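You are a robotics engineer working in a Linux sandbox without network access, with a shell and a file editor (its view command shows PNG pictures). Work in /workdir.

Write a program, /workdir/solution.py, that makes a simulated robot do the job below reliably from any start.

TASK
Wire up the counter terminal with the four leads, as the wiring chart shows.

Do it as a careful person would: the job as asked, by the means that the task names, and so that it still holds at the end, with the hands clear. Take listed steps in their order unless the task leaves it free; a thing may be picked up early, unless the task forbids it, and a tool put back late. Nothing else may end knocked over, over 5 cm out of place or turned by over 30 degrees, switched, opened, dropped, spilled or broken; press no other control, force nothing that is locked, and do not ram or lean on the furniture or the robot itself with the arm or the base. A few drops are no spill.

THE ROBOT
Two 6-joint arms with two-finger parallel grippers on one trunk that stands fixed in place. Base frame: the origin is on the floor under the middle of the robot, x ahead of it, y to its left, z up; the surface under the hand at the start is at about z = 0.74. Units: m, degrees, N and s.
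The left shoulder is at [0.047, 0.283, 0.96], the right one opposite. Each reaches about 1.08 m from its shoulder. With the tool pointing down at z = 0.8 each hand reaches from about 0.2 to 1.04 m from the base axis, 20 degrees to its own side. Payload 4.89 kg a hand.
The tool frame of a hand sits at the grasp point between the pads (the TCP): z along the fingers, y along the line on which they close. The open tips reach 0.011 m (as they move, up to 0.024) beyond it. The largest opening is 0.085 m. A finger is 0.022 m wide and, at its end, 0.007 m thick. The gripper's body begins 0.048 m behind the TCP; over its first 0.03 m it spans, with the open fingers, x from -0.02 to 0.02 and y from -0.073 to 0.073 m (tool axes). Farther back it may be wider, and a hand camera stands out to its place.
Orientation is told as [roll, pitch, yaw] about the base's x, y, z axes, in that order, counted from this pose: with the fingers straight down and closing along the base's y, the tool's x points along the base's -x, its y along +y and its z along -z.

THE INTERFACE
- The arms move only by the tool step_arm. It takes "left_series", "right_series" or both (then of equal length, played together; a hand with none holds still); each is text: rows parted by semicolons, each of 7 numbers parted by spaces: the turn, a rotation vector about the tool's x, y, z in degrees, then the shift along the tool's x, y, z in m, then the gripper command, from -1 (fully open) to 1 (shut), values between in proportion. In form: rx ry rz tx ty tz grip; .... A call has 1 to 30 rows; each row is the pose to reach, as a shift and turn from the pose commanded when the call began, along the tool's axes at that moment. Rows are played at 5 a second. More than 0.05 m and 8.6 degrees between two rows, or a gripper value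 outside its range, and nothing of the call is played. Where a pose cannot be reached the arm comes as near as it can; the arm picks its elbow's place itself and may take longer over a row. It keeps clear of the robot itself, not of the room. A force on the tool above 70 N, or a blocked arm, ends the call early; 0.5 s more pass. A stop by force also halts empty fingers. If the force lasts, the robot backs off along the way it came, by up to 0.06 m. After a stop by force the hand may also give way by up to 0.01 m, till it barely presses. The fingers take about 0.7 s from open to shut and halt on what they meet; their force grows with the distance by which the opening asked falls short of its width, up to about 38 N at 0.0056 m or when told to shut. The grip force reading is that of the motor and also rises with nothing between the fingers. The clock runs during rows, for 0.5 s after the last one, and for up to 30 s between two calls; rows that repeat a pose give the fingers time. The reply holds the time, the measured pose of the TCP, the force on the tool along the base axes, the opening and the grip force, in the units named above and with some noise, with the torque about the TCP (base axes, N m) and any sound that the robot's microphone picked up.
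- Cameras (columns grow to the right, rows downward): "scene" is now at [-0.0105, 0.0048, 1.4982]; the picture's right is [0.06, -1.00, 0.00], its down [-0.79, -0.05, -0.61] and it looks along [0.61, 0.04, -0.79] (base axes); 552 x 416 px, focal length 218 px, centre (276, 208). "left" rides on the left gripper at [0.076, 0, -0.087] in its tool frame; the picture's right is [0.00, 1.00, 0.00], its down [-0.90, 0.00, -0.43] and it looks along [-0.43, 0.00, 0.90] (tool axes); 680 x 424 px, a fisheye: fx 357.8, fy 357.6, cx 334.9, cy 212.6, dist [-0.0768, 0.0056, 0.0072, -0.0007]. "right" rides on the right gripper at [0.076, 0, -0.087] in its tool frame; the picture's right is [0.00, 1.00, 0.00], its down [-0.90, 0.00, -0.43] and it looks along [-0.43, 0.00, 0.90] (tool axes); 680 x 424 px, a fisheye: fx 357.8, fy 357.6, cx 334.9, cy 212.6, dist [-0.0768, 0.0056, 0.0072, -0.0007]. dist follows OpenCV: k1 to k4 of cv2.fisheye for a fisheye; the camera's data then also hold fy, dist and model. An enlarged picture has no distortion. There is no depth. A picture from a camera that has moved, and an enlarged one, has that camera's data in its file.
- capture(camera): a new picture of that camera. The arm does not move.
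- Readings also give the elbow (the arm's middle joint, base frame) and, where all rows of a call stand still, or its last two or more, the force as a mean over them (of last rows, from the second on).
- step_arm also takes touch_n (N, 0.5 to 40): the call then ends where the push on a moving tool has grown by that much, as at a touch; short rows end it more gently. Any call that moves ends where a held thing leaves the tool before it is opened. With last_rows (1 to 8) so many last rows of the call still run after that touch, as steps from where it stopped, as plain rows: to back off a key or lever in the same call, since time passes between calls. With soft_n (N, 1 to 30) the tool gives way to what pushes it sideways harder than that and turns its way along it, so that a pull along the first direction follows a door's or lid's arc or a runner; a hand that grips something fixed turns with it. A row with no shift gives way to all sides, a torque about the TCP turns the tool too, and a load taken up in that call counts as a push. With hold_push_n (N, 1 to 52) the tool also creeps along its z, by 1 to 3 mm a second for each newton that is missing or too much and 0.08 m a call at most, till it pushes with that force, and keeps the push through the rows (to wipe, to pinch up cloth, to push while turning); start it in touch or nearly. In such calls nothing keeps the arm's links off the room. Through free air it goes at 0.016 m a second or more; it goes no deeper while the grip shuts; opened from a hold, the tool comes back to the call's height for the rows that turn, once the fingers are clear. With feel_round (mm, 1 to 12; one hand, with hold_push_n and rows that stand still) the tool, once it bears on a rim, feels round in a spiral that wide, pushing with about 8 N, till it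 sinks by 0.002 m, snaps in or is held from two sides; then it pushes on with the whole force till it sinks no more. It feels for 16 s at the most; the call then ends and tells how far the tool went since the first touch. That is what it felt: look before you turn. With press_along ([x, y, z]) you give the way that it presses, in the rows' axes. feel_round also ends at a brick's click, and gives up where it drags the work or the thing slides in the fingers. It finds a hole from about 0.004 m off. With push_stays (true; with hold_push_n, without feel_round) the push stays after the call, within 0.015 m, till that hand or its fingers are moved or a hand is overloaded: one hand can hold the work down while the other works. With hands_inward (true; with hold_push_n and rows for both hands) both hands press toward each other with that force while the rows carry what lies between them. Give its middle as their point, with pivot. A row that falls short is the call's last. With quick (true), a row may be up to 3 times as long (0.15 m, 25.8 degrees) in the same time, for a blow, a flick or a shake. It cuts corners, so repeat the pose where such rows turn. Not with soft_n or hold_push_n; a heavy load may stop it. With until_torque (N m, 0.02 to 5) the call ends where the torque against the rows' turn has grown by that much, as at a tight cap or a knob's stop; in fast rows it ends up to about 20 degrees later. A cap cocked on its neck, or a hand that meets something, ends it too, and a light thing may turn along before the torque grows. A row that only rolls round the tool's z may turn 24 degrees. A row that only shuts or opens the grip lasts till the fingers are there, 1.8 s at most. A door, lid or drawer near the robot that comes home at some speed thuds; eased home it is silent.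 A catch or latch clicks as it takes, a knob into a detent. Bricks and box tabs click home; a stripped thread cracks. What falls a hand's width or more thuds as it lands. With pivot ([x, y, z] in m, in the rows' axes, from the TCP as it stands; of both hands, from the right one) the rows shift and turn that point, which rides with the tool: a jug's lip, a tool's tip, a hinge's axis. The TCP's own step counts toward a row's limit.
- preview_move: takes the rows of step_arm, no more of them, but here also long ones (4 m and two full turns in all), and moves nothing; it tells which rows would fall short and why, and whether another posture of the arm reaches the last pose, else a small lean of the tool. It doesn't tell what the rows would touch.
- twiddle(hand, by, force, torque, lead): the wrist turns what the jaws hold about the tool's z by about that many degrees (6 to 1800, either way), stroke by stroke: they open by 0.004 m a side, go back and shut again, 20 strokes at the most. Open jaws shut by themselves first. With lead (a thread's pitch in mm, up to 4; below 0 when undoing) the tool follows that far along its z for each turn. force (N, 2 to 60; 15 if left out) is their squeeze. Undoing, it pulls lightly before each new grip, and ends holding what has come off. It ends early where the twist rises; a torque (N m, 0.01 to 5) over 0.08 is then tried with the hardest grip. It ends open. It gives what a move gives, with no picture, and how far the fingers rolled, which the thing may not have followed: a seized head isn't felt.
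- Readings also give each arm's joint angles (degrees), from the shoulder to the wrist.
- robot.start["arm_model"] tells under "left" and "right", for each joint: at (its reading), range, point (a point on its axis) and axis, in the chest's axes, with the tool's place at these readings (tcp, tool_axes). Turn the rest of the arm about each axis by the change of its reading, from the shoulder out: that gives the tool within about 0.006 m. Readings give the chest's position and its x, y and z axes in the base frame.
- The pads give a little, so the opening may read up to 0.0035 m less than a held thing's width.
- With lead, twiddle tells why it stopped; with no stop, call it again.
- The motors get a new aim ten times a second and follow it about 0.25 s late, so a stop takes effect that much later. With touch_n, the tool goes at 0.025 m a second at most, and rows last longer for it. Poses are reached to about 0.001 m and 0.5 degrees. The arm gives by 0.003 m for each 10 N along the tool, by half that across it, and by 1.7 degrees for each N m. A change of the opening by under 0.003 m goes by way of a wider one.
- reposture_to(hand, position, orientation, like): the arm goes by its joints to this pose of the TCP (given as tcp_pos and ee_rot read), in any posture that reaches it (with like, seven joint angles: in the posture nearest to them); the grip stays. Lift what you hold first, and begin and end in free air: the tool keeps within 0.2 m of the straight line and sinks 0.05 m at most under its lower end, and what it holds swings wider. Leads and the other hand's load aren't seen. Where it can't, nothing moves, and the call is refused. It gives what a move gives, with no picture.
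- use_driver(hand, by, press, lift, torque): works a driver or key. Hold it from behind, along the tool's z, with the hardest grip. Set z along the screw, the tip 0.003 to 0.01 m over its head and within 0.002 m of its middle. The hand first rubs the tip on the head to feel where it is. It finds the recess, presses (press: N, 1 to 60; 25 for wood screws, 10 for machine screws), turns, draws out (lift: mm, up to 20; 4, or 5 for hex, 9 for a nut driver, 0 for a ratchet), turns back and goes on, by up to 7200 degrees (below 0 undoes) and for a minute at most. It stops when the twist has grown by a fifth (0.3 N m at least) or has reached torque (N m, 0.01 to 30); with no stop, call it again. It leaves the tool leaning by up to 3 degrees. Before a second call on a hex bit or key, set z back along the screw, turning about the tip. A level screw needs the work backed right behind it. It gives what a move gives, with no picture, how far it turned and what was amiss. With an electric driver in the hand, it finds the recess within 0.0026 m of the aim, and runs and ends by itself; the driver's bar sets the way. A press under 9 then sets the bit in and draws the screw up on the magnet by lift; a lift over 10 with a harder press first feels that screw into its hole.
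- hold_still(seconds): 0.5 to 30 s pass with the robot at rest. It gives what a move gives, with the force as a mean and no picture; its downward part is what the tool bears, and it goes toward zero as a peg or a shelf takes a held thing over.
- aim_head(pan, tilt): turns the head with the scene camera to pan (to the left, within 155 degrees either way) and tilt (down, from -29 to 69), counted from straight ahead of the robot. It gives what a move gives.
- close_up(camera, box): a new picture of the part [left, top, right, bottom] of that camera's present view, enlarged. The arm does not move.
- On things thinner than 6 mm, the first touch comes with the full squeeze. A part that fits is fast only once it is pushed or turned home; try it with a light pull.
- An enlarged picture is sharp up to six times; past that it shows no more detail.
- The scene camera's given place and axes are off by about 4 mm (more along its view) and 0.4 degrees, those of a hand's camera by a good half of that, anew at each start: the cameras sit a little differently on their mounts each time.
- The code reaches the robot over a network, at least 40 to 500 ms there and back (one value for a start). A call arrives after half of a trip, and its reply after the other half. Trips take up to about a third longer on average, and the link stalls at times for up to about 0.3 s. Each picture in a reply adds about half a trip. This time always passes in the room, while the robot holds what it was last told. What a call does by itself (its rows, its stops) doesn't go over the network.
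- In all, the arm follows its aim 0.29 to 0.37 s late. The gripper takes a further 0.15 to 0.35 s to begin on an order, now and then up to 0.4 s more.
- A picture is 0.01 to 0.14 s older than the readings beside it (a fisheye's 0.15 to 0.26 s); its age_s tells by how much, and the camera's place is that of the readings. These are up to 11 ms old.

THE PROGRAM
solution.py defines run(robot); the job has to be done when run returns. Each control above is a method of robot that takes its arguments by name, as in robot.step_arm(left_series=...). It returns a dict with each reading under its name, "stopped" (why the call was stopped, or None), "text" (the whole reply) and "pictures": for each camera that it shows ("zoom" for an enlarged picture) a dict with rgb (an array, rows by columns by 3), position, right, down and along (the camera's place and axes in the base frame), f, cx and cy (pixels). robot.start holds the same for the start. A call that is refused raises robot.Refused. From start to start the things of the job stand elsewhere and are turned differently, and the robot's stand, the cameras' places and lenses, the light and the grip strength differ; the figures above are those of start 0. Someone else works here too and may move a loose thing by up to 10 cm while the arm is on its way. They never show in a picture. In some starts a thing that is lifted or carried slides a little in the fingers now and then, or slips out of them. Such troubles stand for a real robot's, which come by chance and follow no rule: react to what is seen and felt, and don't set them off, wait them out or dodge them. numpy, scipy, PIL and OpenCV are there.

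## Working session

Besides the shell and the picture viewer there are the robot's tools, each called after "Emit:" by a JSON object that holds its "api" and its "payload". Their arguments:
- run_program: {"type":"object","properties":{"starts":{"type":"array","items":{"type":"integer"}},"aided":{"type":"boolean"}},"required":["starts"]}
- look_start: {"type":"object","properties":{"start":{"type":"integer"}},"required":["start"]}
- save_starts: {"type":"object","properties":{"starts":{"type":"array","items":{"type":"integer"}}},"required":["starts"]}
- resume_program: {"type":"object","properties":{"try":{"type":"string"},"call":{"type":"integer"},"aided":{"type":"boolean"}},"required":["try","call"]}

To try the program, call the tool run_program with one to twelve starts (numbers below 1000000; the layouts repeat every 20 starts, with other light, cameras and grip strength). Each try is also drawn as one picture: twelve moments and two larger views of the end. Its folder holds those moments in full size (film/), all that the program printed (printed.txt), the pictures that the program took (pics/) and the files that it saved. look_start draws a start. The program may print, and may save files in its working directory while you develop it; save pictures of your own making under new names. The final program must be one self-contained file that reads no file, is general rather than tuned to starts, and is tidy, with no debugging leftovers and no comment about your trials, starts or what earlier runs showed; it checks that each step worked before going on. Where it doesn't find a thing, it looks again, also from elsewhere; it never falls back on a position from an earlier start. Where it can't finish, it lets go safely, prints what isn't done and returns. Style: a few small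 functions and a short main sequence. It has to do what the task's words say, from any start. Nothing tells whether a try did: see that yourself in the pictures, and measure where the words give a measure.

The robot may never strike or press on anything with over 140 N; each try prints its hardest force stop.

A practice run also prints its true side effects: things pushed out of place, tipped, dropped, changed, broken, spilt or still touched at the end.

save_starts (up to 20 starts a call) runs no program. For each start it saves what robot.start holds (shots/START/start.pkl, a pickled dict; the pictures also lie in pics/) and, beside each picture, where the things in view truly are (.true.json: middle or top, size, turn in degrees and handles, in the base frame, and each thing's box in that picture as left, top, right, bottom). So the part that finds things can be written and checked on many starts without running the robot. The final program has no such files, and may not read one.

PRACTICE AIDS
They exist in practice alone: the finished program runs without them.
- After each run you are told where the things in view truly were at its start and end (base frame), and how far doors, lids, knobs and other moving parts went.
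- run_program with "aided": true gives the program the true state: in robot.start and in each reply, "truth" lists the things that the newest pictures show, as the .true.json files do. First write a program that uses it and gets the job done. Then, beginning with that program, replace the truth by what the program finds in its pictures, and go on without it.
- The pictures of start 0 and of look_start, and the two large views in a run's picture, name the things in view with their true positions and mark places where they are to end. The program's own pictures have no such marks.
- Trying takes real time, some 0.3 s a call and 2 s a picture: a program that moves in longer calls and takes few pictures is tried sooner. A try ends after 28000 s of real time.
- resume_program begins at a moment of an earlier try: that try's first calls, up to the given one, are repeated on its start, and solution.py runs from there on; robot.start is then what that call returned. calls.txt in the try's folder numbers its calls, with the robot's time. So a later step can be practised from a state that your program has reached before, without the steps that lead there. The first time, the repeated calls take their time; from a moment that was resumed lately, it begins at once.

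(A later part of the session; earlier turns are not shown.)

```bash
cd /workdir && sed -n 400,760p solution.py
```

```text
        for y, distance, height, pitch, roll, heading in (
                (0.02, 0.24, 0.17, -42, 0, 0), (0.0, 0.15, 0.16, -27, 0, 0),
                (0.02, 0.25, 0.17, -42, 0, -40), (0.04, 0.22, 0.17, -35, 0, 35),
                (0.04, 0.22, 0.21, -25, -25, 0), (0.28, 0.24, 0.17, -42, 0, 0)):
            target = np.array([0, y * arm.sign, SOCKET_Z])
            eye = np.r_[target[:2] - distance * direction(heading * arm.sign), height]
            hand = placed(CAMERA, eye, pitch, roll * arm.sign, heading * arm.sign)
            arm.travel(pose_of(matrix(row) @ matrix(hand)))
            seen += sight_sockets(arm.look(apply(matrix(row), target), 27), row)
            row, mounts = adjust(row, sightings)
        arm.park()
    if min(map(len, sightings)) < 10:
        raise Trouble("too few sockets were seen")
    for arm, mount in zip(arms, mounts):
        arm.frame, arm.mount = np.linalg.inv(matrix(row)), mount
        arm.aim = pose_of(arm.frame @ matrix(arm.aim))


# ---------------------------------------------------------------- leads on the table

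def without_cables(layer):
    disc = cv2.getStructuringElement(cv2.MORPH_ELLIPSE, (9, 9))
    return cv2.morphologyEx(cv2.medianBlur(np.float32(layer), 5), cv2.MORPH_OPEN, disc)


class Plan:
    """The table from above, a millimetre a cell, with how much each cell has each lead's colour."""

    def __init__(self, view, middle, half, level=0.01):
        xs = np.arange(middle[0] - half[0], min(middle[0] + half[0], -0.002), 0.001)
        ys = np.arange(middle[1] - half[1], middle[1] + half[1], 0.001)
        self.points = grid(xs, ys, [level])
        self.seen = view.shows(self.points) & np.outer(xs > TABLE_FRONT, np.abs(ys) < TABLE_SIDE)
        tone = tones(view.sample(self.points), 0.6)
        tone[~self.seen] = np.median(tone[self.seen], 0)
        table = ndimage.median_filter(tone[::4, ::4], (19, 19, 1), mode="reflect")
        tone -= cv2.resize(table, tone.shape[1::-1])
        light, red, blue = np.moveaxis(tone, -1, 0) * self.seen
        grey = ramp(blue, 0.55, 0.35) * ramp(red, 0.2, 0.08)
        self.colour = {
            "red": ramp(red, 0.15, 0.45),
            "blue": ramp(blue, 0.35, 0.7),
            "black": ramp(light, -0.25, -0.45) * grey,
            "white": ramp(blue, 0.04, 0.12) * ramp(light, -0.12, 0.05) * grey,
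        }
        self.clutter = np.maximum.reduce(list(self.colour.values()))
        self.bulky = without_cables(self.clutter)

    def at(self, layer, points):
        cells = (np.asarray(points)[..., :2] - self.points[0, 0, :2]) * 1000
        return ndimage.map_coordinates(layer, np.moveaxis(cells, -1, 0), order=1)

    def plugs(self, colour):
        """Whatever looks like a plug of this colour, the likeliest first."""
        shape = SHAPES[colour]
        x, y = np.mgrid[-40:41, -40:41] / 1000
        layer, headings, scores = self.colour[colour], np.arange(-180, 180, 10), []
        for cos, sin in direction(headings):
            along, across = x * cos + y * sin, np.abs(y * cos - x * sin)
            beside = across - shape.width / 2
            parts = ((0.7, (np.abs(along) < 0.014) & (beside < -0.0015) & (across > 0.0025)),
                     (0.3, (np.abs(along + 0.026) < 0.01) & (across < 0.0016)),
                     (-0.7, (np.abs(along) < 0.014) & (np.abs(beside - 0.005) < 0.002)),
                     (-0.3, (np.abs(along + 0.024) < 0.005) & (np.abs(across - 0.008) < 0.002)),
                     (-0.15, (np.abs(along - 0.026) < 0.008) & (across < 0.004)))
            kernel = sum(weight * part / part.sum() for weight, part in parts)
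            scores.append(cv2.filter2D(layer, -1, kernel, borderType=cv2.BORDER_CONSTANT))
        scores = np.array(scores) * ramp(without_cables(layer), 0.1, 0.4)
        best, heading, found = np.max(scores, 0), headings[np.argmax(scores, 0)], []
        while best.max() > 0.55:
            cell = np.unravel_index(best.argmax(), best.shape)
            place = pose(*self.points[cell][:2], shape.height / 2, heading=heading[cell])
            found.append(Plug(colour, place, best[cell]))
            local = np.abs(apply(np.linalg.inv(matrix(place)), self.points))
            best[(local[..., 0] < BODY + BOOT) & (local[..., 1] < 0.011)] = 0
        return found

    def trace(self, plug, count=HALF + 10):
        """So many points of the lead, from the plug's middle on."""
        heading = np.array([plug.pose[5] + 180])
        paths = (plug.pose[:2] + np.arange(6)[:, None] * STEP * direction(heading))[None]
        score, bends = np.zeros(1), np.arange(-24, 25, 4)
        while paths.shape[1] < count:
            onward = heading[:, None] + bends
            ends = paths[:, -1:] + STEP * direction(onward)
            total = score[:, None] + self.at(self.colour[plug.colour], ends) - (bends / 40) ** 2
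            kept = np.unravel_index(np.argsort(-total, None)[:1000], total.shape)
            paths = np.concatenate([paths[kept[0]], ends[kept][:, None]], 1)
            heading, score = onward[kept], total[kept]
        return paths[0]

    def halves(self, plugs):
        """A lead from each of its ends to past its middle, the half nearer the devices first."""
        paths = [self.trace(plug) for plug in plugs]
        if len(plugs) == 1:
            paths.append(self.trace(plugs[0], 2 * HALF)[::-1][:len(paths[0])])
        return sorted(paths, key=lambda path: -path[:HALF, 0].mean())

    def room(self, points):
        """How far these points are from any lead, or from what was not seen."""
        free = np.pad((self.seen & (self.clutter < 0.5))[1:-1, 1:-1], 1)
        return self.at(ndimage.distance_transform_edt(free), points) / 1000


def box_outline(middle, size, rounding, eye):
    """Points on the outline of a rounded box as it is seen from `eye`, and their normals."""
    ray = unit(middle - eye)
    across = unit(np.cross(ray, [1, 0, 0]))
    picture = np.array([across, np.cross(ray, across)])
    corners = middle + np.array(list(product((-1, 1), repeat=3))) * (size / 2 - rounding)
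    ring = (rounding - 0.0002) * direction(np.arange(0, 360, 15)) @ picture
    cloud = (corners[:, None] + ring).reshape(-1, 3)
    hull = ConvexHull((cloud - eye) @ picture.T / ((cloud - eye) @ ray)[:, None]).vertices
    loop = cloud[np.r_[hull, hull[0]]]
    way = np.r_[0, np.cumsum(np.linalg.norm(np.diff(loop @ picture.T, axis=0), axis=1))]
    points = np.stack([np.interp(np.arange(0, way[-1], 0.0008), way, axis) for axis in loop.T], 1)
    return points, unit(np.cross(np.gradient(points, axis=0), ray))


def plug_edges(shape, eye):
    """Points on the edges that a plug shows to `eye`, and their normals, in its own frame."""
    along, side = np.array([1, 0, 0]), unit(np.cross([1, 0, 0], eye))
    body = np.array([BODY, shape.width, shape.height])
    tip = np.array([shape.tip - 0.0007, shape.tip_width, shape.tip_height])
    core = body / 2 - shape.rounding
    parts = [box_outline(0 * along, body, shape.rounding, eye),
             box_outline((BODY + tip[0]) / 2 * along, tip, shape.rounding - 0.0018, eye)]
    share = np.linspace(0.1, 0.95, 10)[:, None]
    for normal in (side, -side):
        boot = (0.0039 - 0.0012 * share) * normal - (BODY / 2 + share * BOOT) * along
        parts.append((boot, np.broadcast_to(normal, boot.shape)))
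    if eye[0] < -abs(eye[2]):
        ridge = np.linspace([-1, -1, 1], [-1, 1, 1], 14) * core + [-0.0015, 0, 0.0015]
        parts.append((ridge, np.broadcast_to(along, ridge.shape)))
    points, normals = map(np.vstack, zip(*parts))
    sight = points + 0.0007 * normals + np.arange(1, 40)[:, None, None] / 1000 * unit(eye - points)
    in_body = np.linalg.norm(np.maximum(np.abs(sight) - core, 0), axis=-1) < shape.rounding
    in_boot = ((np.abs(sight[..., 0] + (BODY + BOOT) / 2) < BOOT / 2)
               & (np.linalg.norm(sight[..., 1:], axis=-1) < 0.003))
    visible = ~(in_body | in_boot).any(0)
    return points[visible], normals[visible]


def edge_scorer(views, plug):
    """A function that tells which share of the plug's edges, in poses near its own, is seen.

    Two pictures never quite agree, so the first may show the plug by `slack` to one side.
    """
    frame, models = matrix(plug.pose), []
    for view in views:
        points, normals = plug_edges(SHAPES[plug.colour], apply(np.linalg.inv(frame), view.eye))
        inner, outer = view.project(apply(frame, [points, points + 0.001 * normals]))
        models.append((view, points, direction(2 * bearing((outer - inner).T))))

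    def score(poses, slack, blur):
        frames, seen = matrix(poses), []
        for view, points, angles in models:
            pixels = blur * view.focal / np.linalg.norm(view.eye - plug.pose[:3])
            edges = cv2.GaussianBlur(view.edges, (0, 0), pixels) * max(1, float(pixels) / 2.5)
            places = points @ frames[:, :3, :3].swapaxes(1, 2) + frames[:, None, :3, 3]
            if view is not views[-1]:
                places += np.reshape(slack, (-1, 1, 1)) * frame[:3, 1]
            seen.append((view.sample(places, edges) * angles).sum(-1).clip(0, 1))
        return np.hstack(seen).mean(1)

    return score


def fit_plug(views, plug, spread):
    """Move the plug by about `spread` until its edges lie on those in these pictures."""
    random, score, slack = np.random.default_rng(0), edge_scorer(views, plug), 0.0005
    steps = np.vstack([np.zeros(7), random.normal(size=(3000, 7))])
    for blur in np.geomspace(0.001, 0.0002, 8):
        merit = score(plug.pose + steps[:, :6] * spread, steps[:, 6] * slack, blur)
        elite = steps[np.argsort(0.003 * (steps ** 2).sum(1) - merit)[:40]]
        steps = np.vstack([elite[:5], random.multivariate_normal(
            elite[:10].mean(0), 1.5 * np.cov(elite.T), 600)])
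    plug = plug._replace(pose=plug.pose + steps[0, :6] * spread)
    return plug._replace(score=edge_scorer(views, plug)([plug.pose], steps[0, 6] * slack, blur)[0])


def inspect(arm, plug):
    """Look at a plug from above. Returns it as it lies now, the plan around it and the picture."""
    eye = [min(plug.pose[0] - 0.01, -0.08), plug.pose[1], 0.23]
    view = arm.look_from(eye, plug.pose[:3], 21, pitch=8 - bearing([eye[2], plug.pose[0] - eye[0]]))
    plan = Plan(view, plug.pose, (0.1, 0.1))
    for found in plan.plugs(plug.colour):
        if np.linalg.norm(found.pose[:2] - plug.pose[:2]) < 0.02:
            return fit_plug([view], found, pose(0.002, 0.002, 0.001, heading=6)), plan, view
    raise Trouble(f"the {plug.colour} plug is no longer where it was")


def locate(views, plug):
    """The plug's whole pose from two pictures; its cable may hold it tilted or on its side."""
    spread = pose(0.0015, 0.0015, 0.002, 5, 8, 2)
    best = fit_plug(views, plug, spread / 2)
    guesses = [pose(z=0.002, roll=roll) for roll in (-60, -30, 30, 60, 90)]
    guesses += [pose(z=0.003, pitch=pitch) for pitch in (0, -12, 12)]
    guesses += [pose(z=0.006, pitch=pitch) for pitch in (-25, 25)]
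    for guess in guesses:
        other = fit_plug(views, plug._replace(pose=plug.pose + guess), spread)
        if other.score > best.score + 0.02 + 0.001 * abs(other.pose[3]):
            best = fit_plug(views, other, spread / 2)
    if best.score < 0.4:
        raise Trouble(f"the {plug.colour} plug does not lie as it did")
    period = 90 if plug.colour == "black" else 180
    best.pose[4] = (best.pose[4] + period / 2) % period - period / 2
    return best


def locate_held(view, held):
    """The pose of a plug in the hand; it takes a clearly better fit to believe that it slid."""
    view.edges = edge_map(view.rgb, doubt=8)
    spread = pose(0.003, 0.0003, 0.003, pitch=6)
    fits = [fit_plug([view], held, spread * scale) for scale in (0.25, 1, 1.8)]
    fits += [fit_plug([view], held._replace(pose=pose(0.002, 0, -0.022, pitch)), spread)
             for pitch in (-10, 5, 20, 35)]

    def merit(fit):
        x, _, z, pitch = (fit.pose - held.pose)[:4] / spread[:4]
        return fit.score - 0.02 * min(np.linalg.norm([x, z, pitch]), 2)

    return max(fits, key=merit)


def is_on_side(plug):
    return abs(plug.pose[4]) > 60


# ---------------------------------------------------------------- room for the hand

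def hand_points(opening):
    """Points on the outside of the gripper and its camera."""
    inner = opening / 2
    reach = FINGERTIP - 0.013 * (opening / OPEN) ** 2.7
    finger = np.array([[0.011, inner, -reach], [0.011, inner + 0.007, -reach],
                       [0.011, inner + 0.013, 0.006 - reach], [0.011, inner + 0.014, 0.012],
                       [0.02, inner + 0.015, 0.015], [0.014, inner + 0.034, 0.022],
                       [0.014, 0.064 + opening / 10, 0.072], [0.027, 0.036, 0.102],
                       [0.027, 0.036, 0.16], [0.04, 0.04, 0.3]])
    line = np.vstack([np.linspace(start, end, 6) for start, end in zip(finger, finger[1:])])
    sides = [line * [x, y, 1] for x, y in product((-1, 0, 1), (-1, 1))]
    fittings = grid([-0.098, -0.08, -0.063, 0.035, 0.055], [-0.021, 0, 0.021], [0.084, 0.116])
    return np.vstack(sides + [fittings.reshape(-1, 3)])


def is_clear(hand, opening, filled):
    """Whether a hand in this pose keeps off the devices and the plugs that are in."""
    x, y, z = apply(matrix(hand), hand_points(opening)).T
    hit = (x > -0.003) & (z < np.where(np.abs(y) < 0.28, 0.082, 0.092)) | (x > 0.015) & (z < 0.2)
    for name in filled:
        hit |= (x > -0.06) & (np.abs(y - SOCKETS[name].y) < 0.014) & (z < SOCKET_Z + 0.012)
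    return not hit.any()


def lowered(point, opening, floor, pitch, roll, heading):
    """The hand's pose that has the point between its pads and the fingertips `floor` high."""
    turn = matrix(pose(0, 0, 0, pitch, roll, heading))
    height = floor - apply(turn, hand_points(opening))[:, 2].min()
    return placed([0, 0, (point[2] - height) / turn[2, 2]], point, pitch, roll, heading)


def finger_ways(point, heading, inner, opening):
    """Points of the table that each of the two fingers covers as it closes."""
    patch = grid(np.linspace(-0.013, 0.013, 14), np.arange(inner, opening / 2 + 0.009, 0.001), [0])
    frame = matrix(pose(*point[:2], heading=heading))
    return apply(frame, [patch.reshape(-1, 3) * [1, side, 1] for side in (-1, 1)])


def plug_grasps(plug, plan, filled, lean):
    """The ways to take a plug by its body with about this lean, the best first."""
    (width, height), roll, grasps = SHAPES[plug.colour][:2], plug.pose[4], []
    if is_on_side(plug):
        width, height, roll = height, width, roll - 90 * np.sign(roll)
    point = apply(matrix(plug.pose), [-0.002, 0, 0])
    ground = max(point[2] - height / 2 - 0.002, 0)
    width += height * np.sin(np.radians(abs(roll)))
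    roll = np.sign(roll) * np.clip(abs(roll) - 20, 0, 25)  # the closing fingers do the rest
    for skew in (0, -12, 12, -24, 24):
        opening = width / np.cos(np.radians(skew)) + PAD * np.tan(np.radians(abs(skew))) + 0.008
        heading = wrap(plug.pose[5] + skew)
        ways = finger_ways(point, heading, opening / 2 - 0.0005, opening)
        if plan.at(plan.bulky, ways).mean(1).max() > 0.12:
            continue
        crowded = plan.at(plan.clutter, ways).mean(1) > 0.06
        floor = max(ground + 0.0012, (CABLE + 0.0007) * crowded.any())
        for change, share in product((0, -10, 4), (1, 0.5, 0) if roll else (1,)):
            pitch = max(plug.pose[3] + lean + change, MOST_LEAN)
            hand = lowered(point, opening, floor, pitch, share * roll, heading)
            beyond_tips = -FINGERTIP - apply(np.linalg.inv(matrix(hand)), point)[2]
            if beyond_tips < 0.0035 and is_clear(hand, opening, filled):
                cost = abs(skew) / 12 + abs(change) / 8 + 2 * crowded.sum() - share
                grasps.append(Grasp(hand, opening, cost + 400 * max(beyond_tips + 0.001, 0)))
    return sorted(grasps, key=lambda grasp: grasp.cost)


def cable_grasps(path, liked, plan, colour, filled):
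    """The ways to pinch a cable at about its point number `liked`, the best first."""
    grasps = []
    for index in range(9, len(path) - 2):
        if plan.at(plan.colour[colour], path[index - 2:index + 3]).min() < 0.3:
            continue
        point = np.r_[path[index], CABLE / 2]
        for skew, back in product((0, -20, 20), (0, 180)):
            heading = wrap(bearing(path[index - 2] - path[index + 2]) + skew + back)
            opening = 0.018 + PAD * np.tan(np.radians(abs(skew)))
            ways = finger_ways(point, heading, 0.002, opening).reshape(-1, 3)[:, :2]
            own = np.linalg.norm(ways[:, None] - path[index - 6:index + 7], axis=-1).min(1)
            crowding = plan.at(plan.clutter, ways[own > 0.006]).mean()
            for pitch in (0, -12, -24):
                hand = lowered(point, opening, 0.0, pitch, 0, heading)
                if abs(heading) < 140 and is_clear(hand, opening, filled):
                    cost = abs(index - liked) / 6 + (abs(skew) - pitch) / 20 + 100 * crowding
                    grasps.append(Grasp(hand, opening, cost + abs(heading) / 180 + back / 360))
    return sorted(grasps, key=lambda grasp: grasp.cost)


def first_in_reach(arm, grasps):
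    for grasp in grasps[:12]:
        for turn in (0, -360 * np.sign(grasp.pose[5])):
            hand = grasp.pose + pose(heading=turn)
            if abs(hand[5]) < 215 and arm.reaches(hand + pose(z=0.12), hand):
                return grasp._replace(pose=hand)
    return None


# ---------------------------------------------------------------- wiring

def seat(name):
    """The pose of a plug that is home in this socket."""
    return pose(-BODY / 2, SOCKETS[name].y, SOCKET_Z)


def offer(held, name, gap):
    """The hand's pose that has the held plug's tip `gap` before the socket."""
    plug = seat(name) - pose(x=SHAPES[held.colour].tip + gap)
    return pose_of(matrix(plug) @ np.linalg.inv(matrix(held.pose)))


class Fitter:
    """Plugs in the two leads on one arm's side."""

    def __init__(self, arm, filled):
        self.arm = arm
        self.filled = filled  # the sockets that have their plug, shared by both sides
        self.colours = LEADS_OF_HAND[arm.side]
        self.failures = dict.fromkeys(self.colours, 0)

    def open_sockets(self, colour):
        return [name for name in CHART[colour] if name not in self.filled]

    def loose_plugs(self, view, plan, colour):
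        """The plugs of this colour in the plan that are not in a socket."""
        def is_loose(plug):
            share = (view.eye[2] - SOCKET_Z) / (view.eye[2] - plug.pose[2])
            raised = view.eye + share * (plug.pose[:3] - view.eye)
            return all(np.linalg.norm(raised - seat(name)[:3] + [0.008, 0, 0]) > 0.022
                       for name in self.filled if SOCKETS[name].colour == colour)

        return list(filter(is_loose, plan.plugs(colour)))[:len(self.open_sockets(colour))]
```

```bash
cd /workdir && sed -n 760,1070p solution.py
```

```text
    def search(self, colours):
        """Look over the table, from one place after another, until loose plugs are in view."""
        places = [(-0.14, 0.19), (-0.33, 0.19), (-0.14, -0.05), (-0.14, 0.4), (-0.33, -0.05),
                  (-0.33, 0.42)]
        first = min(self.failures[colour] for colour in colours) // 3 % len(places)
        for x, y in places[first:] + places[:first]:
            middle = [x - 0.04, y * self.arm.sign, 0]
            view = self.arm.look_from([x, middle[1], 0.4], middle, 36, pitch=10)
            plan = Plan(view, middle, (0.3, 0.32), 0.006)
            plugs = [plug for colour in colours for plug in self.loose_plugs(view, plan, colour)]
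            if plugs:
                return plugs, plan
        for colour in colours:
            self.failures[colour] += 3
        raise Trouble(f"no loose {' or '.join(colours)} plug was found")

    def descend(self, grasp, what):
        """Go down around the thing and close the fingers on it."""
        arm, above = self.arm, grasp.pose + pose(z=0.025)
        arm.opening = grasp.opening
        arm.move(above, step=0.01, settle=1)
        arm.trim(above)
        arm.move(grasp.pose, step=0.002, touch_n=3)
        if arm.error(grasp.pose)[2] > 0.004:
            raise Trouble(f"something lies beside the {what}")
        arm.grip(0.0)

    def let_go(self):
        """Open a little and draw the fingers out along their own length; then they may widen."""
        arm = self.arm
        if arm.opening == 0:
            arm.grip(max(arm.width + 0.008, 0.016))
        arm.move(arm.aim + pose(*0.04 * matrix(arm.aim)[:3, 2]), step=0.008)
        arm.opening = max(arm.opening, 0.036)

    def pinch(self, path, liked, plan, colour):
        """Take a cable near its point number `liked`. Returns the number of the point taken."""
        arm = self.arm
        grasp = first_in_reach(arm, cable_grasps(path, liked, plan, colour, self.filled))
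        if grasp is None:
            raise Trouble(f"there is no room to take the {colour} lead")
        arm.travel(grasp.pose + pose(z=0.055), grasp.opening)
        self.descend(grasp, f"{colour} cable")
        if not 0.001 < arm.width < 1.5 * CABLE:
            raise Trouble(f"the fingers did not close on the {colour} cable alone")
        return np.linalg.norm(path - apply(arm.hand, [0, 0, -PAD])[:2], axis=1).argmin()

    def drag(self, shift, turn=0.0):
        """Draw the pinched cable over the table, a little too far as its ends lag, and let go."""
        arm, start, lift = self.arm, self.arm.aim, pose(z=0.012)
        goal = start + pose(*shift, heading=turn)
        goal[5] = np.clip(goal[5], -140, 140)
        arm.move(start + lift, step=0.006)
        arm.move(goal + lift + pose(*0.015 * unit(shift)), goal + lift, step=0.012)
        arm.move(goal + pose(z=0.004), step=0.004, touch_n=3)
        self.let_go()

    def next_to_lay_out(self, plugs, plan, served):
        """The colour, path and lane of the half lead to move next, or None if all lie well.

        No lane is served more than twice, since leads that are looped together never come apart.
        """
        leads = {colour: plan.halves([plug for plug in plugs if plug.colour == colour])
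                 for colour in self.colours if any(plug.colour == colour for plug in plugs)}
        order = sorted(leads, key=lambda colour: -np.mean(leads[colour], (0, 1))[0])
        for colour, lanes in list(zip(order, (NEAR_LANES, FAR_LANES)))[::-1]:
            inner, outer = leads[colour]
            xs = np.array([inner, outer])[:, :lanes.counted, 0]
            if xs.max() < lanes.limit:
                continue
            if xs[1].mean() > lanes.outer + 0.035 and served.count(lanes.outer) < 2:
                return colour, outer, lanes.outer
            if served.count(lanes.inner) < 2:
                return colour, inner, lanes.inner
        return None

    def lay_in_lane(self, colour, path, lane, plan):
        """Draw half a lead into its lane, with its plug near the middle of the table."""
        way = np.maximum(path[:HALF, 0] - lane, 0.001)
        index = self.pinch(path, 0.8 * np.average(range(HALF), weights=way), plan, colour)
        straight = min(index, HALF - 14)
        heading = bearing(path[straight - 4] - path[straight + 4])
        ends_at = (path[index, 1] + STEP * index * np.sign(heading)) * self.arm.sign
        sideways = (np.clip(ends_at, 0.07, 0.17) - ends_at) * self.arm.sign
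        self.drag([lane - path[index, 0], sideways], 90 * np.sign(heading) - heading)

    def lay_out(self):
        """Draw the leads off the devices and apart, so that none gets caught under another."""
        served = []
        for _ in range(10):
            try:
                plugs, plan = self.search(self.colours)
                move = self.next_to_lay_out(plugs, plan, served)
                if move is None:
                    return
                self.lay_in_lane(*move, plan)
                served.append(move[2])
            except Trouble as trouble:
                self.recover(trouble)

    def draw_out(self, plug, plan):
        """Pull a plug that the fingers cannot get around into the open, by its cable."""
        shifts = grid(np.arange(-0.18, 0.1, 0.01), np.arange(-0.12, 0.121, 0.01), [0.0])
        shifts = shifts.reshape(-1, 3)[:, :2]
        shifts = shifts[np.linalg.norm(shifts, axis=1) > 0.035]
        spots = plug.pose[:2] + shifts
        merit = (np.minimum(plan.room(spots), 0.035) - 0.15 * np.linalg.norm(shifts, axis=1)
                 - np.maximum(np.abs(spots - [-0.26, 0]) - [0.14, 0.42], 0).sum(1))
        for name in self.filled.intersection(CHART[plug.colour]):
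            merit -= np.maximum(np.linalg.norm(spots - seat(name)[:2], axis=1) - 0.33, 0)
        self.pinch(plan.trace(plug), 9, plan, plug.colour)
        self.drag(shifts[merit.argmax()])

    def choose(self, plugs):
        """The plug to work on next, and the socket that it reaches without twisting its lead."""
        def urgency(plug):
            return len(self.open_sockets(plug.colour)), -plug.pose[0]

        colour = min(plugs, key=urgency).colour
        ends, sockets = [plug for plug in plugs if plug.colour == colour], self.open_sockets(colour)
        name = max(sockets, key=lambda name: abs(SOCKETS[name].y))
        left = direction(bearing(sum(direction(plug.pose[5]) for plug in ends)) + 90)
        ends.sort(key=lambda plug: -plug.pose[:2] @ left)
        return ends[-sockets.index(name)], name

    def pick(self, plug, grasp):
        """Take the plug by its body and lift it. Returns it with its pose in the hand."""
        arm = self.arm
        self.descend(grasp, f"{plug.colour} plug")
        if not 0.009 < arm.width < SHAPES[plug.colour].width + 0.0028:
            raise Trouble(f"the fingers did not close on the {plug.colour} plug alone")
        held = pose_of(np.linalg.inv(arm.hand) @ matrix(plug.pose * [1, 1, 1, 1, 0, 1]))
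        arm.move(arm.aim + pose(z=0.05), step=0.01)
        return plug._replace(pose=held * [1, 0, 1, 1, 0, 0])

    def put_back(self, held, plug, roll=0.0):
        """Set the held plug down level where it was taken from; a roll tips it off its side."""
        arm = self.arm
        goal = lowered(np.r_[plug.pose[:2], 0.006], arm.width + 0.008, 0.002,
                       np.clip(-held.pose[3], -35, 10), roll, plug.pose[5])
        arm.move(np.r_[arm.aim[:2], goal[2] + 0.05, arm.aim[3:]], goal + pose(z=0.05),
                 goal + pose(z=0.025), step=0.02)
        arm.move(goal, step=0.003, touch_n=3)
        self.let_go()

    def tipping_roll(self, plug):
        """The roll that tips a plug off its side, to alternate sides; None if there is no room."""
        rolls = [roll for roll in (52, -52) if is_clear(
            lowered(plug.pose[:3], 0.025, 0.002, LEAN, roll, plug.pose[5]), 0.025, self.filled)]
        return rolls[self.failures[plug.colour] % len(rolls)] if rolls else None

    def measure_held(self, held):
        """See how the plug sits between the fingers now."""
        view = self.arm.look(apply(self.arm.hand, held.pose[:3]), 13)
        view.hand, view.eye = np.eye(4), view.lens[:3, 3]
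        return locate_held(view, held)

    def can_insert(self, held, name):
        """Whether the plug is held well by its sides, and the hand has room when it is home."""
        shape = SHAPES[held.colour]
        home = offer(held, name, 0.002 - shape.tip)
        is_seen = held.score > max(0.37 - 0.03 * self.failures[held.colour], 0.25)
        return (is_seen and -0.003 < self.arm.width - shape.width < 0.0012
                and held.pose[2] > -FINGERTIP - 0.0055
                and MOST_LEAN < home[3] and is_clear(home, shape.width + 0.008, self.filled))

    def press(self, **options):
        """Push the held plug toward the devices."""
        forward = [float(value) for value in self.arm.hand[0, :3] * [-1, 1, -1]]
        self.arm.play([self.arm.aim] * 6, hold_push_n=20, press_along=forward, **options)

    def insert(self, held, name):
        """Feel the plug into the socket and push it home. Returns whether it snapped in."""
        arm, tip = self.arm, SHAPES[held.colour].tip
        ready, home = offer(held, name, 0.007), offer(held, name, -tip)
        arm.move(offer(held, name, 0.02), step=0.01)
        arm.heard = arm.heard.replace("snap", "")
        if not arm.move(ready, step=0.004, touch_n=4):
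            arm.trim(ready)
            arm.move(home, step=0.001, touch_n=3)
        if arm.error(home)[0] > -tip - 0.008:
            self.press(feel_round=5)
        if "snap" not in arm.heard:
            arm.move(arm.aim - pose(x=0.025), step=0.004)
        return "snap" in arm.heard

    def seated(self, name):
        """The right plug as it sits in this socket, seen from above, or None."""
        place = seat(name)
        view = self.arm.look_from([-0.09, place[1], 0.24], place[:3], 12, pitch=-10)
        plug = Plug(SOCKETS[name].colour, place, 0)
        plug = fit_plug([view], plug, pose(0.002, 0.001, 0.0005, 1, 0, 3))
        return plug if plug.score > 0.45 else None

    def confirm(self, name):
        """Note whether the socket has its plug, and push one that stands out home again."""
        plug = self.seated(name)
        self.filled.discard(name)
        if plug is None:
            return
        self.filled.add(name)
        if plug.pose[0] < seat(name)[0] - 0.0015:
            point = apply(matrix(plug.pose), [-0.002, 0, 0])
            hand = placed([0, 0, 0.004 - FINGERTIP], point, LEAN)
            grasp = Grasp(hand, SHAPES[plug.colour].width + 0.011, 0)
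            self.arm.travel(hand + pose(z=0.055), grasp.opening)
            self.descend(grasp, f"plug in {name}")
            self.arm.move(hand - pose(y=point[1] - SOCKETS[name].y))
            self.press()
            self.let_go()
            if self.seated(name) is None:
                self.filled.remove(name)

    def fit(self, plug, name, plan):
        """Plug it in. A second attempt leans the hand more, a third moves the plug elsewhere."""
        arm, attempt = self.arm, self.failures[plug.colour] % 3
        plug, near, view = inspect(arm, plug)
        grasp, lean = None, LEAN - 7 * attempt
        if attempt < 2:
            grasp = first_in_reach(arm, plug_grasps(plug, near, self.filled, lean))
        if grasp:
            arm.travel(grasp.pose + pose(z=0.055), grasp.opening)
            plug = locate([view, arm.look(plug.pose[:3], 16)], plug)
            grasp = first_in_reach(arm, plug_grasps(plug, near, self.filled, lean))
        roll = self.tipping_roll(plug) if is_on_side(plug) else 0
        if grasp is None or roll is None:
            return self.draw_out(plug, plan)
        held = self.pick(plug, grasp)
        for _ in range(0 if roll else 2):
            arm.move(offer(held, name, 0.035) + pose(z=0.016), step=0.02, settle=3)
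            held = self.measure_held(held)
            if self.can_insert(held, name) and self.insert(held, name):
                self.let_go()
                return self.confirm(name)
        plug.pose[5] = grasp.pose[5]
        return self.put_back(held, plug, roll)

    def get_clear(self):
        """Set down whatever the hand still holds and get clear of the table."""
        arm = self.arm
        if arm.opening == 0 and arm.width > 0.001 and arm.aim[2] > 0.04:
            with suppress(Trouble):
                arm.move(np.r_[min(arm.aim[0], -0.09), arm.aim[1:]], step=0.005, touch_n=15)
                arm.move(np.r_[arm.aim[:2], 0.028, arm.aim[3:]], step=0.004, touch_n=3)
        if arm.aim[2] < TRAVEL_Z:
            with suppress(Trouble):
                self.let_go()

    def recover(self, trouble):
        print(f"Trying again: {trouble}.")
        self.get_clear()

    def wire(self):
        """Plug in all loose plugs of this side, changing leads where one keeps giving trouble."""
        for _ in range(24):
            wanted = [colour for colour in self.colours
                      if self.open_sockets(colour) and self.failures[colour] < 12]
            if not wanted:
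                return
            fewest = min(self.failures[colour] // 6 for colour in wanted)
            wanted = [colour for colour in wanted if self.failures[colour] // 6 == fewest]
            colour, name = wanted[0], None
            try:
                plugs, plan = self.search(wanted)
                plug, name = self.choose(plugs)
                colour = plug.colour
                self.fit(plug, name, plan)
            except Trouble as trouble:
                self.recover(trouble)
            self.failures[colour] = 0 if name in self.filled else self.failures[colour] + 1
            if "pop" in self.arm.heard or name is None:
                self.check()

    def check(self):
        """Look again at this side's sockets, as a later step may have pulled on a lead."""
        self.arm.heard = ""
        for name in sum((CHART[colour] for colour in self.colours), ()):
            try:
                self.confirm(name)
            except Trouble as trouble:
                self.recover(trouble)


def run(robot):
    arms = [Arm(robot, side) for side in LEADS_OF_HAND]
    wanted, filled = {name for pair in CHART.values() for name in pair}, set()
    fitters = [Fitter(arm, filled) for arm in arms]
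    try:
        survey(arms)
        steps = (Fitter.lay_out, Fitter.wire, Fitter.check)
        for _ in range(3):
            for step, fitter in product(steps, fitters):
                step(fitter)
                fitter.arm.park()
            if filled == wanted:
                break
            steps = (Fitter.wire, Fitter.check)
    except (Trouble, robot.Refused) as trouble:
        print(f"Giving up: {trouble}.")
        for fitter in fitters:
            with suppress(Trouble, robot.Refused):
                fitter.get_clear()
                fitter.arm.park()
    for name in sorted(wanted - filled):
        print(f"Not done: the {SOCKETS[name].colour} lead is not in {name}.")
```

Emit:
{"api": "run_program", "payload": {"starts": [400,401,402,403,404,405,406,407,408,409]}}

```text
start 400: the program ran to its end; ended at 818 s after 391 calls; force stops 0; side effects: none; picture: runs/017_start400/film.png
truly, at the start (base frame, m): black power lead middle [0.386, 0.222, 0.742]; black power plug middle [0.431, 0.086, 0.746], turned -152.0 degrees; black power plug middle [0.473, 0.108, 0.746], turned -152.0 degrees; blue network lead middle [0.705, 0.253, 0.742]; blue network plug middle [0.668, 0.136, 0.747], turned 154.0 degrees; blue network plug middle [0.711, 0.115, 0.747], turned 154.0 degrees; red video lead middle [0.697, -0.334, 0.742]; red video plug middle [0.665, -0.206, 0.746], turned 7.0 degrees; red video plug middle [0.712, -0.201, 0.746], turned 7.0 degrees; white printer lead middle [0.453, -0.168, 0.742]; white printer plug middle [0.445, -0.021, 0.746], turned -6.0 degrees; white printer plug middle [0.493, -0.026, 0.746], turned -6.0 degrees
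truly, at the end (base frame, m): black power lead middle [0.586, 0.208, 0.761]; black power plug middle [0.713, 0.088, 0.781], turned -90.0 degrees; black power plug middle [0.713, 0.327, 0.781], turned -90.0 degrees; blue network lead middle [0.595, 0.124, 0.76]; blue network plug middle [0.715, 0.044, 0.781], turned -90.0 degrees; blue network plug middle [0.715, 0.235, 0.78], turned -90.0 degrees; red video lead middle [0.593, -0.098, 0.762]; red video plug middle [0.713, 0.0, 0.781], turned -89.0 degrees; red video plug middle [0.713, -0.2, 0.781], turned -90.0 degrees; white printer lead middle [0.582, -0.21, 0.761]; white printer plug middle [0.712, -0.088, 0.782], turned -91.0 degrees; white printer plug middle [0.713, -0.335, 0.781], turned -91.0 degrees

start 401: the program ran to its end; ended at 657 s after 315 calls; force stops 0; side effects: none; picture: runs/017_start401/film.png
truly, at the start (base frame, m): black power lead middle [0.49, 0.168, 0.742]; black power plug middle [0.456, 0.029, 0.746], turned 176.0 degrees; black power plug middle [0.504, 0.026, 0.746], turned 176.0 degrees; blue network lead middle [0.69, 0.264, 0.742]; blue network plug middle [0.635, 0.141, 0.747], turned 166.0 degrees; blue network plug middle [0.681, 0.13, 0.747], turned 166.0 degrees; red video lead middle [0.656, -0.187, 0.742]; red video plug middle [0.612, -0.062, 0.746], turned 9.0 degrees; red video plug middle [0.66, -0.054, 0.746], turned 9.0 degrees; white printer lead middle [0.565, -0.245, 0.742]; white printer plug middle [0.49, -0.117, 0.746], turned 21.0 degrees; white printer plug middle [0.535, -0.1, 0.746], turned 21.0 degrees
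truly, at the end (base frame, m): black power lead middle [0.636, 0.209, 0.761]; black power plug middle [0.763, 0.089, 0.781], turned -92.0 degrees; black power plug middle [0.763, 0.327, 0.781], turned -90.0 degrees; blue network lead middle [0.642, 0.139, 0.76]; blue network plug middle [0.765, 0.044, 0.781], turned -90.0 degrees; blue network plug middle [0.765, 0.235, 0.78], turned -90.0 degrees; red video lead middle [0.642, -0.099, 0.762]; red video plug middle [0.763, 0.0, 0.781], turned -89.0 degrees; red video plug middle [0.763, -0.2, 0.781], turned -91.0 degrees; white printer lead middle [0.632, -0.211, 0.761]; white printer plug middle [0.763, -0.088, 0.782], turned -90.0 degrees; white printer plug middle [0.763, -0.335, 0.781], turned -90.0 degrees

start 402: the program ran to its end; ended at 871 s after 384 calls; force stops 0; side effects: none; picture: runs/017_start402/film.png
truly, at the start (base frame, m): black power lead middle [0.572, 0.185, 0.743]; black power plug middle [0.523, 0.051, 0.746], turned 170.0 degrees; black power plug middle [0.57, 0.043, 0.746], turned 175.0 degrees; blue network lead middle [0.598, 0.276, 0.743]; blue network plug middle [0.66, 0.157, 0.747], turned -143.0 degrees; blue network plug middle [0.697, 0.186, 0.747], turned -143.0 degrees; red video lead middle [0.544, -0.183, 0.742]; red video plug middle [0.558, -0.051, 0.746], turned -17.0 degrees; red video plug middle [0.604, -0.064, 0.746], turned -17.0 degrees; white printer lead middle [0.463, -0.177, 0.742]; white printer plug middle [0.424, -0.034, 0.746], turned 6.0 degrees; white printer plug middle [0.472, -0.029, 0.746], turned 6.0 degrees; wiring chart middle [0.94, 0.022, 0.873], turned -88.0 degrees
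truly, at the end (base frame, m): black power lead middle [0.601, 0.202, 0.773]; black power plug middle [0.713, 0.088, 0.781], turned -90.0 degrees; black power plug middle [0.713, 0.327, 0.781], turned -89.0 degrees; blue network lead middle [0.595, 0.149, 0.758]; blue network plug middle [0.715, 0.044, 0.78], turned -90.0 degrees; blue network plug middle [0.715, 0.235, 0.78], turned -90.0 degrees; red video lead middle [0.593, -0.101, 0.761]; red video plug middle [0.713, 0.0, 0.781], turned -88.0 degrees; red video plug middle [0.713, -0.199, 0.78], turned -91.0 degrees; white printer lead middle [0.582, -0.211, 0.76]; white printer plug middle [0.713, -0.088, 0.78], turned -90.0 degrees; white printer plug middle [0.713, -0.334, 0.781], turned -92.0 degrees

start 403: the program ran to its end; ended at 788 s after 413 calls; force stops 0; side effects: none; picture: runs/017_start403/film.png
truly, at the start (base frame, m): black power lead middle [0.67, 0.188, 0.742]; black power plug middle [0.684, 0.051, 0.746], turned -173.0 degrees; black power plug middle [0.731, 0.056, 0.746], turned -173.0 degrees; blue network lead middle [0.773, 0.329, 0.742]; blue network plug middle [0.713, 0.211, 0.747], turned 159.0 degrees; blue network plug middle [0.758, 0.194, 0.747], turned 159.0 degrees; red video lead middle [0.742, -0.23, 0.742]; red video plug middle [0.712, -0.101, 0.746], turned 3.0 degrees; red video plug middle [0.76, -0.099, 0.746], turned 3.0 degrees; white printer lead middle [0.566, -0.237, 0.742]; white printer plug middle [0.6, -0.093, 0.746], turned -23.0 degrees; white printer plug middle [0.644, -0.112, 0.746], turned -23.0 degrees
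truly, at the end (base frame, m): black power lead middle [0.687, 0.201, 0.761]; black power plug middle [0.813, 0.088, 0.781], turned -90.0 degrees; black power plug middle [0.813, 0.327, 0.781], turned -90.0 degrees; blue network lead middle [0.692, 0.136, 0.76]; blue network plug middle [0.815, 0.044, 0.781], turned -90.0 degrees; blue network plug middle [0.815, 0.235, 0.781], turned -90.0 degrees; red video lead middle [0.693, -0.1, 0.762]; red video plug middle [0.813, 0.0, 0.781], turned -90.0 degrees; red video plug middle [0.813, -0.2, 0.781], turned -91.0 degrees; white printer lead middle [0.682, -0.211, 0.761]; white printer plug middle [0.813, -0.088, 0.781], turned -90.0 degrees; white printer plug middle [0.813, -0.334, 0.781], turned -91.0 degrees

start 404: the program ran to its end; ended at 692 s after 349 calls; force stops 0; side effects: none; picture: runs/017_start404/film.png
truly, at the start (base frame, m): black power lead middle [0.488, 0.139, 0.742]; black power plug middle [0.552, 0.011, 0.746], turned -144.0 degrees; black power plug middle [0.59, 0.04, 0.746], turned -144.0 degrees; blue network lead middle [0.591, 0.292, 0.742]; blue network plug middle [0.635, 0.165, 0.747], turned -151.0 degrees; blue network plug middle [0.677, 0.188, 0.747], turned -151.0 degrees; red video lead middle [0.671, -0.205, 0.742]; red video plug middle [0.592, -0.1, 0.746], turned 30.0 degrees; red video plug middle [0.634, -0.076, 0.746], turned 30.0 degrees; white printer lead middle [0.427, -0.219, 0.742]; white printer plug middle [0.481, -0.082, 0.746], turned -31.0 degrees; white printer plug middle [0.522, -0.106, 0.746], turned -31.0 degrees; wiring chart middle [0.94, 0.088, 0.873], turned -86.0 degrees
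truly, at the end (base frame, m): black power lead middle [0.586, 0.208, 0.761]; black power plug middle [0.713, 0.088, 0.781], turned -90.0 degrees; black power plug middle [0.713, 0.327, 0.781], turned -90.0 degrees; blue network lead middle [0.592, 0.14, 0.76]; blue network plug middle [0.715, 0.044, 0.78], turned -90.0 degrees; blue network plug middle [0.715, 0.235, 0.78], turned -90.0 degrees; red video lead middle [0.593, -0.097, 0.761]; red video plug middle [0.713, 0.0, 0.781], turned -90.0 degrees; red video plug middle [0.713, -0.2, 0.781], turned -91.0 degrees; white printer lead middle [0.582, -0.212, 0.76]; white printer plug middle [0.713, -0.088, 0.782], turned -90.0 degrees; white printer plug middle [0.713, -0.335, 0.78], turned -90.0 degrees

start 405: the program ran to its end; ended at 627 s after 325 calls; force stops 0; side effects: none; picture: runs/017_start405/film.png
truly, at the start (base frame, m): black power lead middle [0.464, 0.188, 0.742]; black power plug middle [0.503, 0.05, 0.746], turned -154.0 degrees; black power plug middle [0.547, 0.071, 0.746], turned -154.0 degrees; blue network lead middle [0.647, 0.192, 0.742]; blue network plug middle [0.651, 0.058, 0.747], turned -168.0 degrees; blue network plug middle [0.698, 0.068, 0.747], turned -168.0 degrees; red video lead middle [0.624, -0.185, 0.742]; red video plug middle [0.579, -0.057, 0.746], turned -3.0 degrees; red video plug middle [0.627, -0.059, 0.746], turned -3.0 degrees; white printer lead middle [0.48, -0.291, 0.742]; white printer plug middle [0.542, -0.157, 0.746], turned -34.0 degrees; white printer plug middle [0.582, -0.184, 0.746], turned -34.0 degrees; wiring chart middle [0.984, 0.079, 0.873], turned -90.0 degrees
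truly, at the end (base frame, m): black power lead middle [0.636, 0.208, 0.761]; black power plug middle [0.763, 0.088, 0.781], turned -90.0 degrees; black power plug middle [0.763, 0.327, 0.781], turned -90.0 degrees; blue network lead middle [0.642, 0.14, 0.76]; blue network plug middle [0.765, 0.044, 0.78], turned -90.0 degrees; blue network plug middle [0.765, 0.235, 0.78], turned -90.0 degrees; red video lead middle [0.644, -0.109, 0.762]; red video plug middle [0.763, 0.0, 0.781], turned -90.0 degrees; red video plug middle [0.763, -0.199, 0.781], turned -91.0 degrees; white printer lead middle [0.632, -0.212, 0.76]; white printer plug middle [0.763, -0.088, 0.781], turned -90.0 degrees; white printer plug middle [0.763, -0.334, 0.781], turned -91.0 degrees

start 406: the program ran to its end; ended at 821 s after 358 calls; force stops 0; side effects: none; picture: runs/017_start406/film.png
truly, at the start (base frame, m): black power lead middle [0.613, 0.178, 0.742]; black power plug middle [0.544, 0.053, 0.746], turned 161.0 degrees; black power plug middle [0.589, 0.037, 0.746], turned 161.0 degrees; blue network lead middle [0.701, 0.335, 0.742]; blue network plug middle [0.673, 0.203, 0.747], turned 178.0 degrees; blue network plug middle [0.721, 0.202, 0.747], turned 178.0 degrees; red video lead middle [0.678, -0.294, 0.742]; red video plug middle [0.638, -0.167, 0.746], turned 7.0 degrees; red video plug middle [0.686, -0.161, 0.746], turned 7.0 degrees; white printer lead middle [0.616, -0.155, 0.742]; white printer plug middle [0.67, -0.054, 0.746], turned 6.0 degrees; white printer plug middle [0.718, -0.049, 0.746], turned 6.0 degrees
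truly, at the end (base frame, m): black power lead middle [0.636, 0.208, 0.761]; black power plug middle [0.763, 0.088, 0.781], turned -90.0 degrees; black power plug middle [0.763, 0.327, 0.781], turned -90.0 degrees; blue network lead middle [0.642, 0.139, 0.759]; blue network plug middle [0.765, 0.044, 0.78], turned -90.0 degrees; blue network plug middle [0.764, 0.235, 0.78], turned -90.0 degrees; red video lead middle [0.643, -0.1, 0.761]; red video plug middle [0.763, 0.0, 0.781], turned -90.0 degrees; red video plug middle [0.763, -0.199, 0.781], turned -91.0 degrees; white printer lead middle [0.642, -0.185, 0.76]; white printer plug middle [0.763, -0.088, 0.781], turned -90.0 degrees; white printer plug middle [0.763, -0.335, 0.781], turned -90.0 degrees

start 407: the program ran to its end; ended at 663 s after 331 calls; force stops 0; side effects: none; picture: runs/017_start407/film.png
truly, at the start (base frame, m): black power lead middle [0.438, 0.132, 0.742]; black power plug middle [0.489, -0.001, 0.746], turned -149.0 degrees; black power plug middle [0.531, 0.024, 0.746], turned -149.0 degrees; blue network lead middle [0.573, 0.207, 0.742]; blue network plug middle [0.591, 0.074, 0.747], turned -162.0 degrees; blue network plug middle [0.637, 0.089, 0.747], turned -162.0 degrees; red video lead middle [0.535, -0.282, 0.742]; red video plug middle [0.555, -0.15, 0.746], turned -19.0 degrees; red video plug middle [0.601, -0.166, 0.746], turned -19.0 degrees; white printer lead middle [0.411, -0.285, 0.742]; white printer plug middle [0.432, -0.139, 0.746], turned -17.0 degrees; white printer plug middle [0.478, -0.153, 0.746], turned -17.0 degrees
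truly, at the end (base frame, m): black power lead middle [0.586, 0.108, 0.761]; black power plug middle [0.713, -0.012, 0.781], turned -90.0 degrees; black power plug middle [0.713, 0.227, 0.781], turned -90.0 degrees; blue network lead middle [0.592, 0.04, 0.76]; blue network plug middle [0.715, -0.056, 0.78], turned -90.0 degrees; blue network plug middle [0.715, 0.135, 0.78], turned -90.0 degrees; red video lead middle [0.593, -0.2, 0.761]; red video plug middle [0.713, -0.1, 0.781], turned -89.0 degrees; red video plug middle [0.713, -0.3, 0.781], turned -91.0 degrees; white printer lead middle [0.582, -0.31, 0.761]; white printer plug middle [0.713, -0.188, 0.781], turned -90.0 degrees; white printer plug middle [0.713, -0.434, 0.781], turned -92.0 degrees

start 408: the program ran to its end; ended at 794 s after 347 calls; force stops 0; side effects: none; picture: runs/017_start408/film.png
truly, at the start (base frame, m): black power lead middle [0.492, 0.22, 0.742]; black power plug middle [0.502, 0.077, 0.746], turned -166.0 degrees; black power plug middle [0.548, 0.088, 0.746], turned -166.0 degrees; blue network lead middle [0.591, 0.237, 0.742]; blue network plug middle [0.637, 0.111, 0.747], turned -150.0 degrees; blue network plug middle [0.679, 0.135, 0.747], turned -150.0 degrees; red video lead middle [0.606, -0.13, 0.742]; red video plug middle [0.549, -0.011, 0.746], turned 15.0 degrees; red video plug middle [0.595, 0.002, 0.746], turned 15.0 degrees; white printer lead middle [0.495, -0.289, 0.742]; white printer plug middle [0.473, -0.143, 0.746], turned -1.0 degrees; white printer plug middle [0.521, -0.144, 0.746], turned -1.0 degrees
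truly, at the end (base frame, m): black power lead middle [0.586, 0.259, 0.761]; black power plug middle [0.713, 0.139, 0.781], turned -92.0 degrees; black power plug middle [0.713, 0.377, 0.781], turned -90.0 degrees; blue network lead middle [0.592, 0.189, 0.76]; blue network plug middle [0.715, 0.094, 0.781], turned -90.0 degrees; blue network plug middle [0.715, 0.285, 0.781], turned -90.0 degrees; red video lead middle [0.592, -0.049, 0.762]; red video plug middle [0.713, 0.05, 0.781], turned -89.0 degrees; red video plug middle [0.713, -0.149, 0.781], turned -91.0 degrees; white printer lead middle [0.582, -0.161, 0.761]; white printer plug middle [0.713, -0.038, 0.781], turned -90.0 degrees; white printer plug middle [0.713, -0.285, 0.781], turned -90.0 degrees; camera head middle [0.445, -0.785, 0.764], turned -90.0 degrees

start 409: the program ran to its end; ended at 908 s after 401 calls; force stops 0; side effects: none; picture: runs/017_start409/film.png
truly, at the start (base frame, m): black power lead middle [0.552, 0.222, 0.742]; black power plug middle [0.461, 0.112, 0.746], turned 150.0 degrees; black power plug middle [0.502, 0.088, 0.746], turned 150.0 degrees; blue network lead middle [0.693, 0.341, 0.742]; blue network plug middle [0.643, 0.221, 0.747], turned 158.0 degrees; blue network plug middle [0.688, 0.203, 0.747], turned 158.0 degrees; red video lead middle [0.699, -0.204, 0.742]; red video plug middle [0.657, -0.081, 0.746], turned 14.0 degrees; red video plug middle [0.704, -0.069, 0.746], turned 14.0 degrees; white printer lead middle [0.508, -0.173, 0.742]; white printer plug middle [0.458, -0.034, 0.746], turned 11.0 degrees; white printer plug middle [0.505, -0.025, 0.746], turned 11.0 degrees
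truly, at the end (base frame, m): black power lead middle [0.586, 0.208, 0.761]; black power plug middle [0.713, 0.088, 0.781], turned -90.0 degrees; black power plug middle [0.713, 0.327, 0.781], turned -90.0 degrees; blue network lead middle [0.593, 0.132, 0.76]; blue network plug middle [0.715, 0.044, 0.781], turned -90.0 degrees; blue network plug middle [0.715, 0.235, 0.781], turned -90.0 degrees; red video lead middle [0.593, -0.095, 0.762]; red video plug middle [0.713, 0.0, 0.781], turned -89.0 degrees; red video plug middle [0.713, -0.2, 0.781], turned -91.0 degrees; white printer lead middle [0.582, -0.212, 0.761]; white printer plug middle [0.713, -0.088, 0.781], turned -90.0 degrees; white printer plug middle [0.713, -0.335, 0.781], turned -91.0 degrees
```

```bash
cd /workdir && for d in runs/017_*; do echo "== $d"; cat $d/printed.txt | cut -c1-200 | head -10; done; ls runs/017_start400; head -c 1500 runs/017_start400/calls.txt
```

```text
== runs/017_start400
== runs/017_start401
== runs/017_start402
== runs/017_start403
== runs/017_start404
== runs/017_start405
== runs/017_start406
== runs/017_start407
== runs/017_start408
== runs/017_start409
calls.txt
film
film.png
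pics
printed.txt
solution.py
1 3.5 s step_arm
2 7.0 s step_arm
3 11.4 s step_arm
4 11.6 s close_up
5 17.5 s step_arm
6 17.8 s close_up
7 20.2 s step_arm
8 20.4 s close_up
9 23.6 s step_arm
10 23.8 s close_up
11 27.9 s step_arm
12 28.1 s close_up
13 31.7 s step_arm
14 32.0 s close_up
15 35.2 s step_arm
16 35.5 s close_up
17 39.3 s step_arm
18 44.0 s step_arm
19 44.2 s close_up
20 46.7 s step_arm
21 46.9 s close_up
22 50.2 s step_arm
23 50.4 s close_up
24 54.5 s step_arm
25 54.8 s close_up
26 58.5 s step_arm
27 58.7 s close_up
28 62.1 s step_arm
29 62.3 s close_up
30 66.2 s step_arm
31 70.1 s step_arm
32 70.3 s close_up
33 72.2 s preview_move
34 76.0 s step_arm
35 77.7 s step_arm
36 78.9 s step_arm
37 82.3 s step_arm
38 84.2 s step_arm
39 85.6 s step_arm
40 87.8 s step_arm
41 89.3 s step_arm
42 91.1 s step_arm
43 93.1 s step_arm
44 94.9 s step_arm
45 99.2 s step_arm
46 99.4 s close_up
47 101.5 s preview_move
48 105.8 s step_arm
49 107.4 s step_arm
50 108.6 s step_arm
51 112.0 s step_arm
52 114.0 s step_arm
53 115.5 s step_arm
54 119.1 s step_arm
55 120.5 s step_arm
56 122.3 s step_arm
57 124.4 s step_arm
58 126.2 s step_arm
59 130.4 s step_arm
60 130.6 s close_up
61 132.6 s preview_move
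62 136.7 s step_arm
63 138.3 s step_arm
64 139.5 s step_arm
65 143.0 s step_arm
66 144.8 s step_arm
67 146.2 s step_arm
68 148.6 s step_arm
69 150.1 s step_arm
70 152.2 s step_arm
71 154.2 s step_arm
72 156.1 s step_arm
73 160.3 s step_arm
74 160.5 s close_up
75 162.5 s preview_move
76 165.9 s step_arm
77 167.6 s step_arm
7
```

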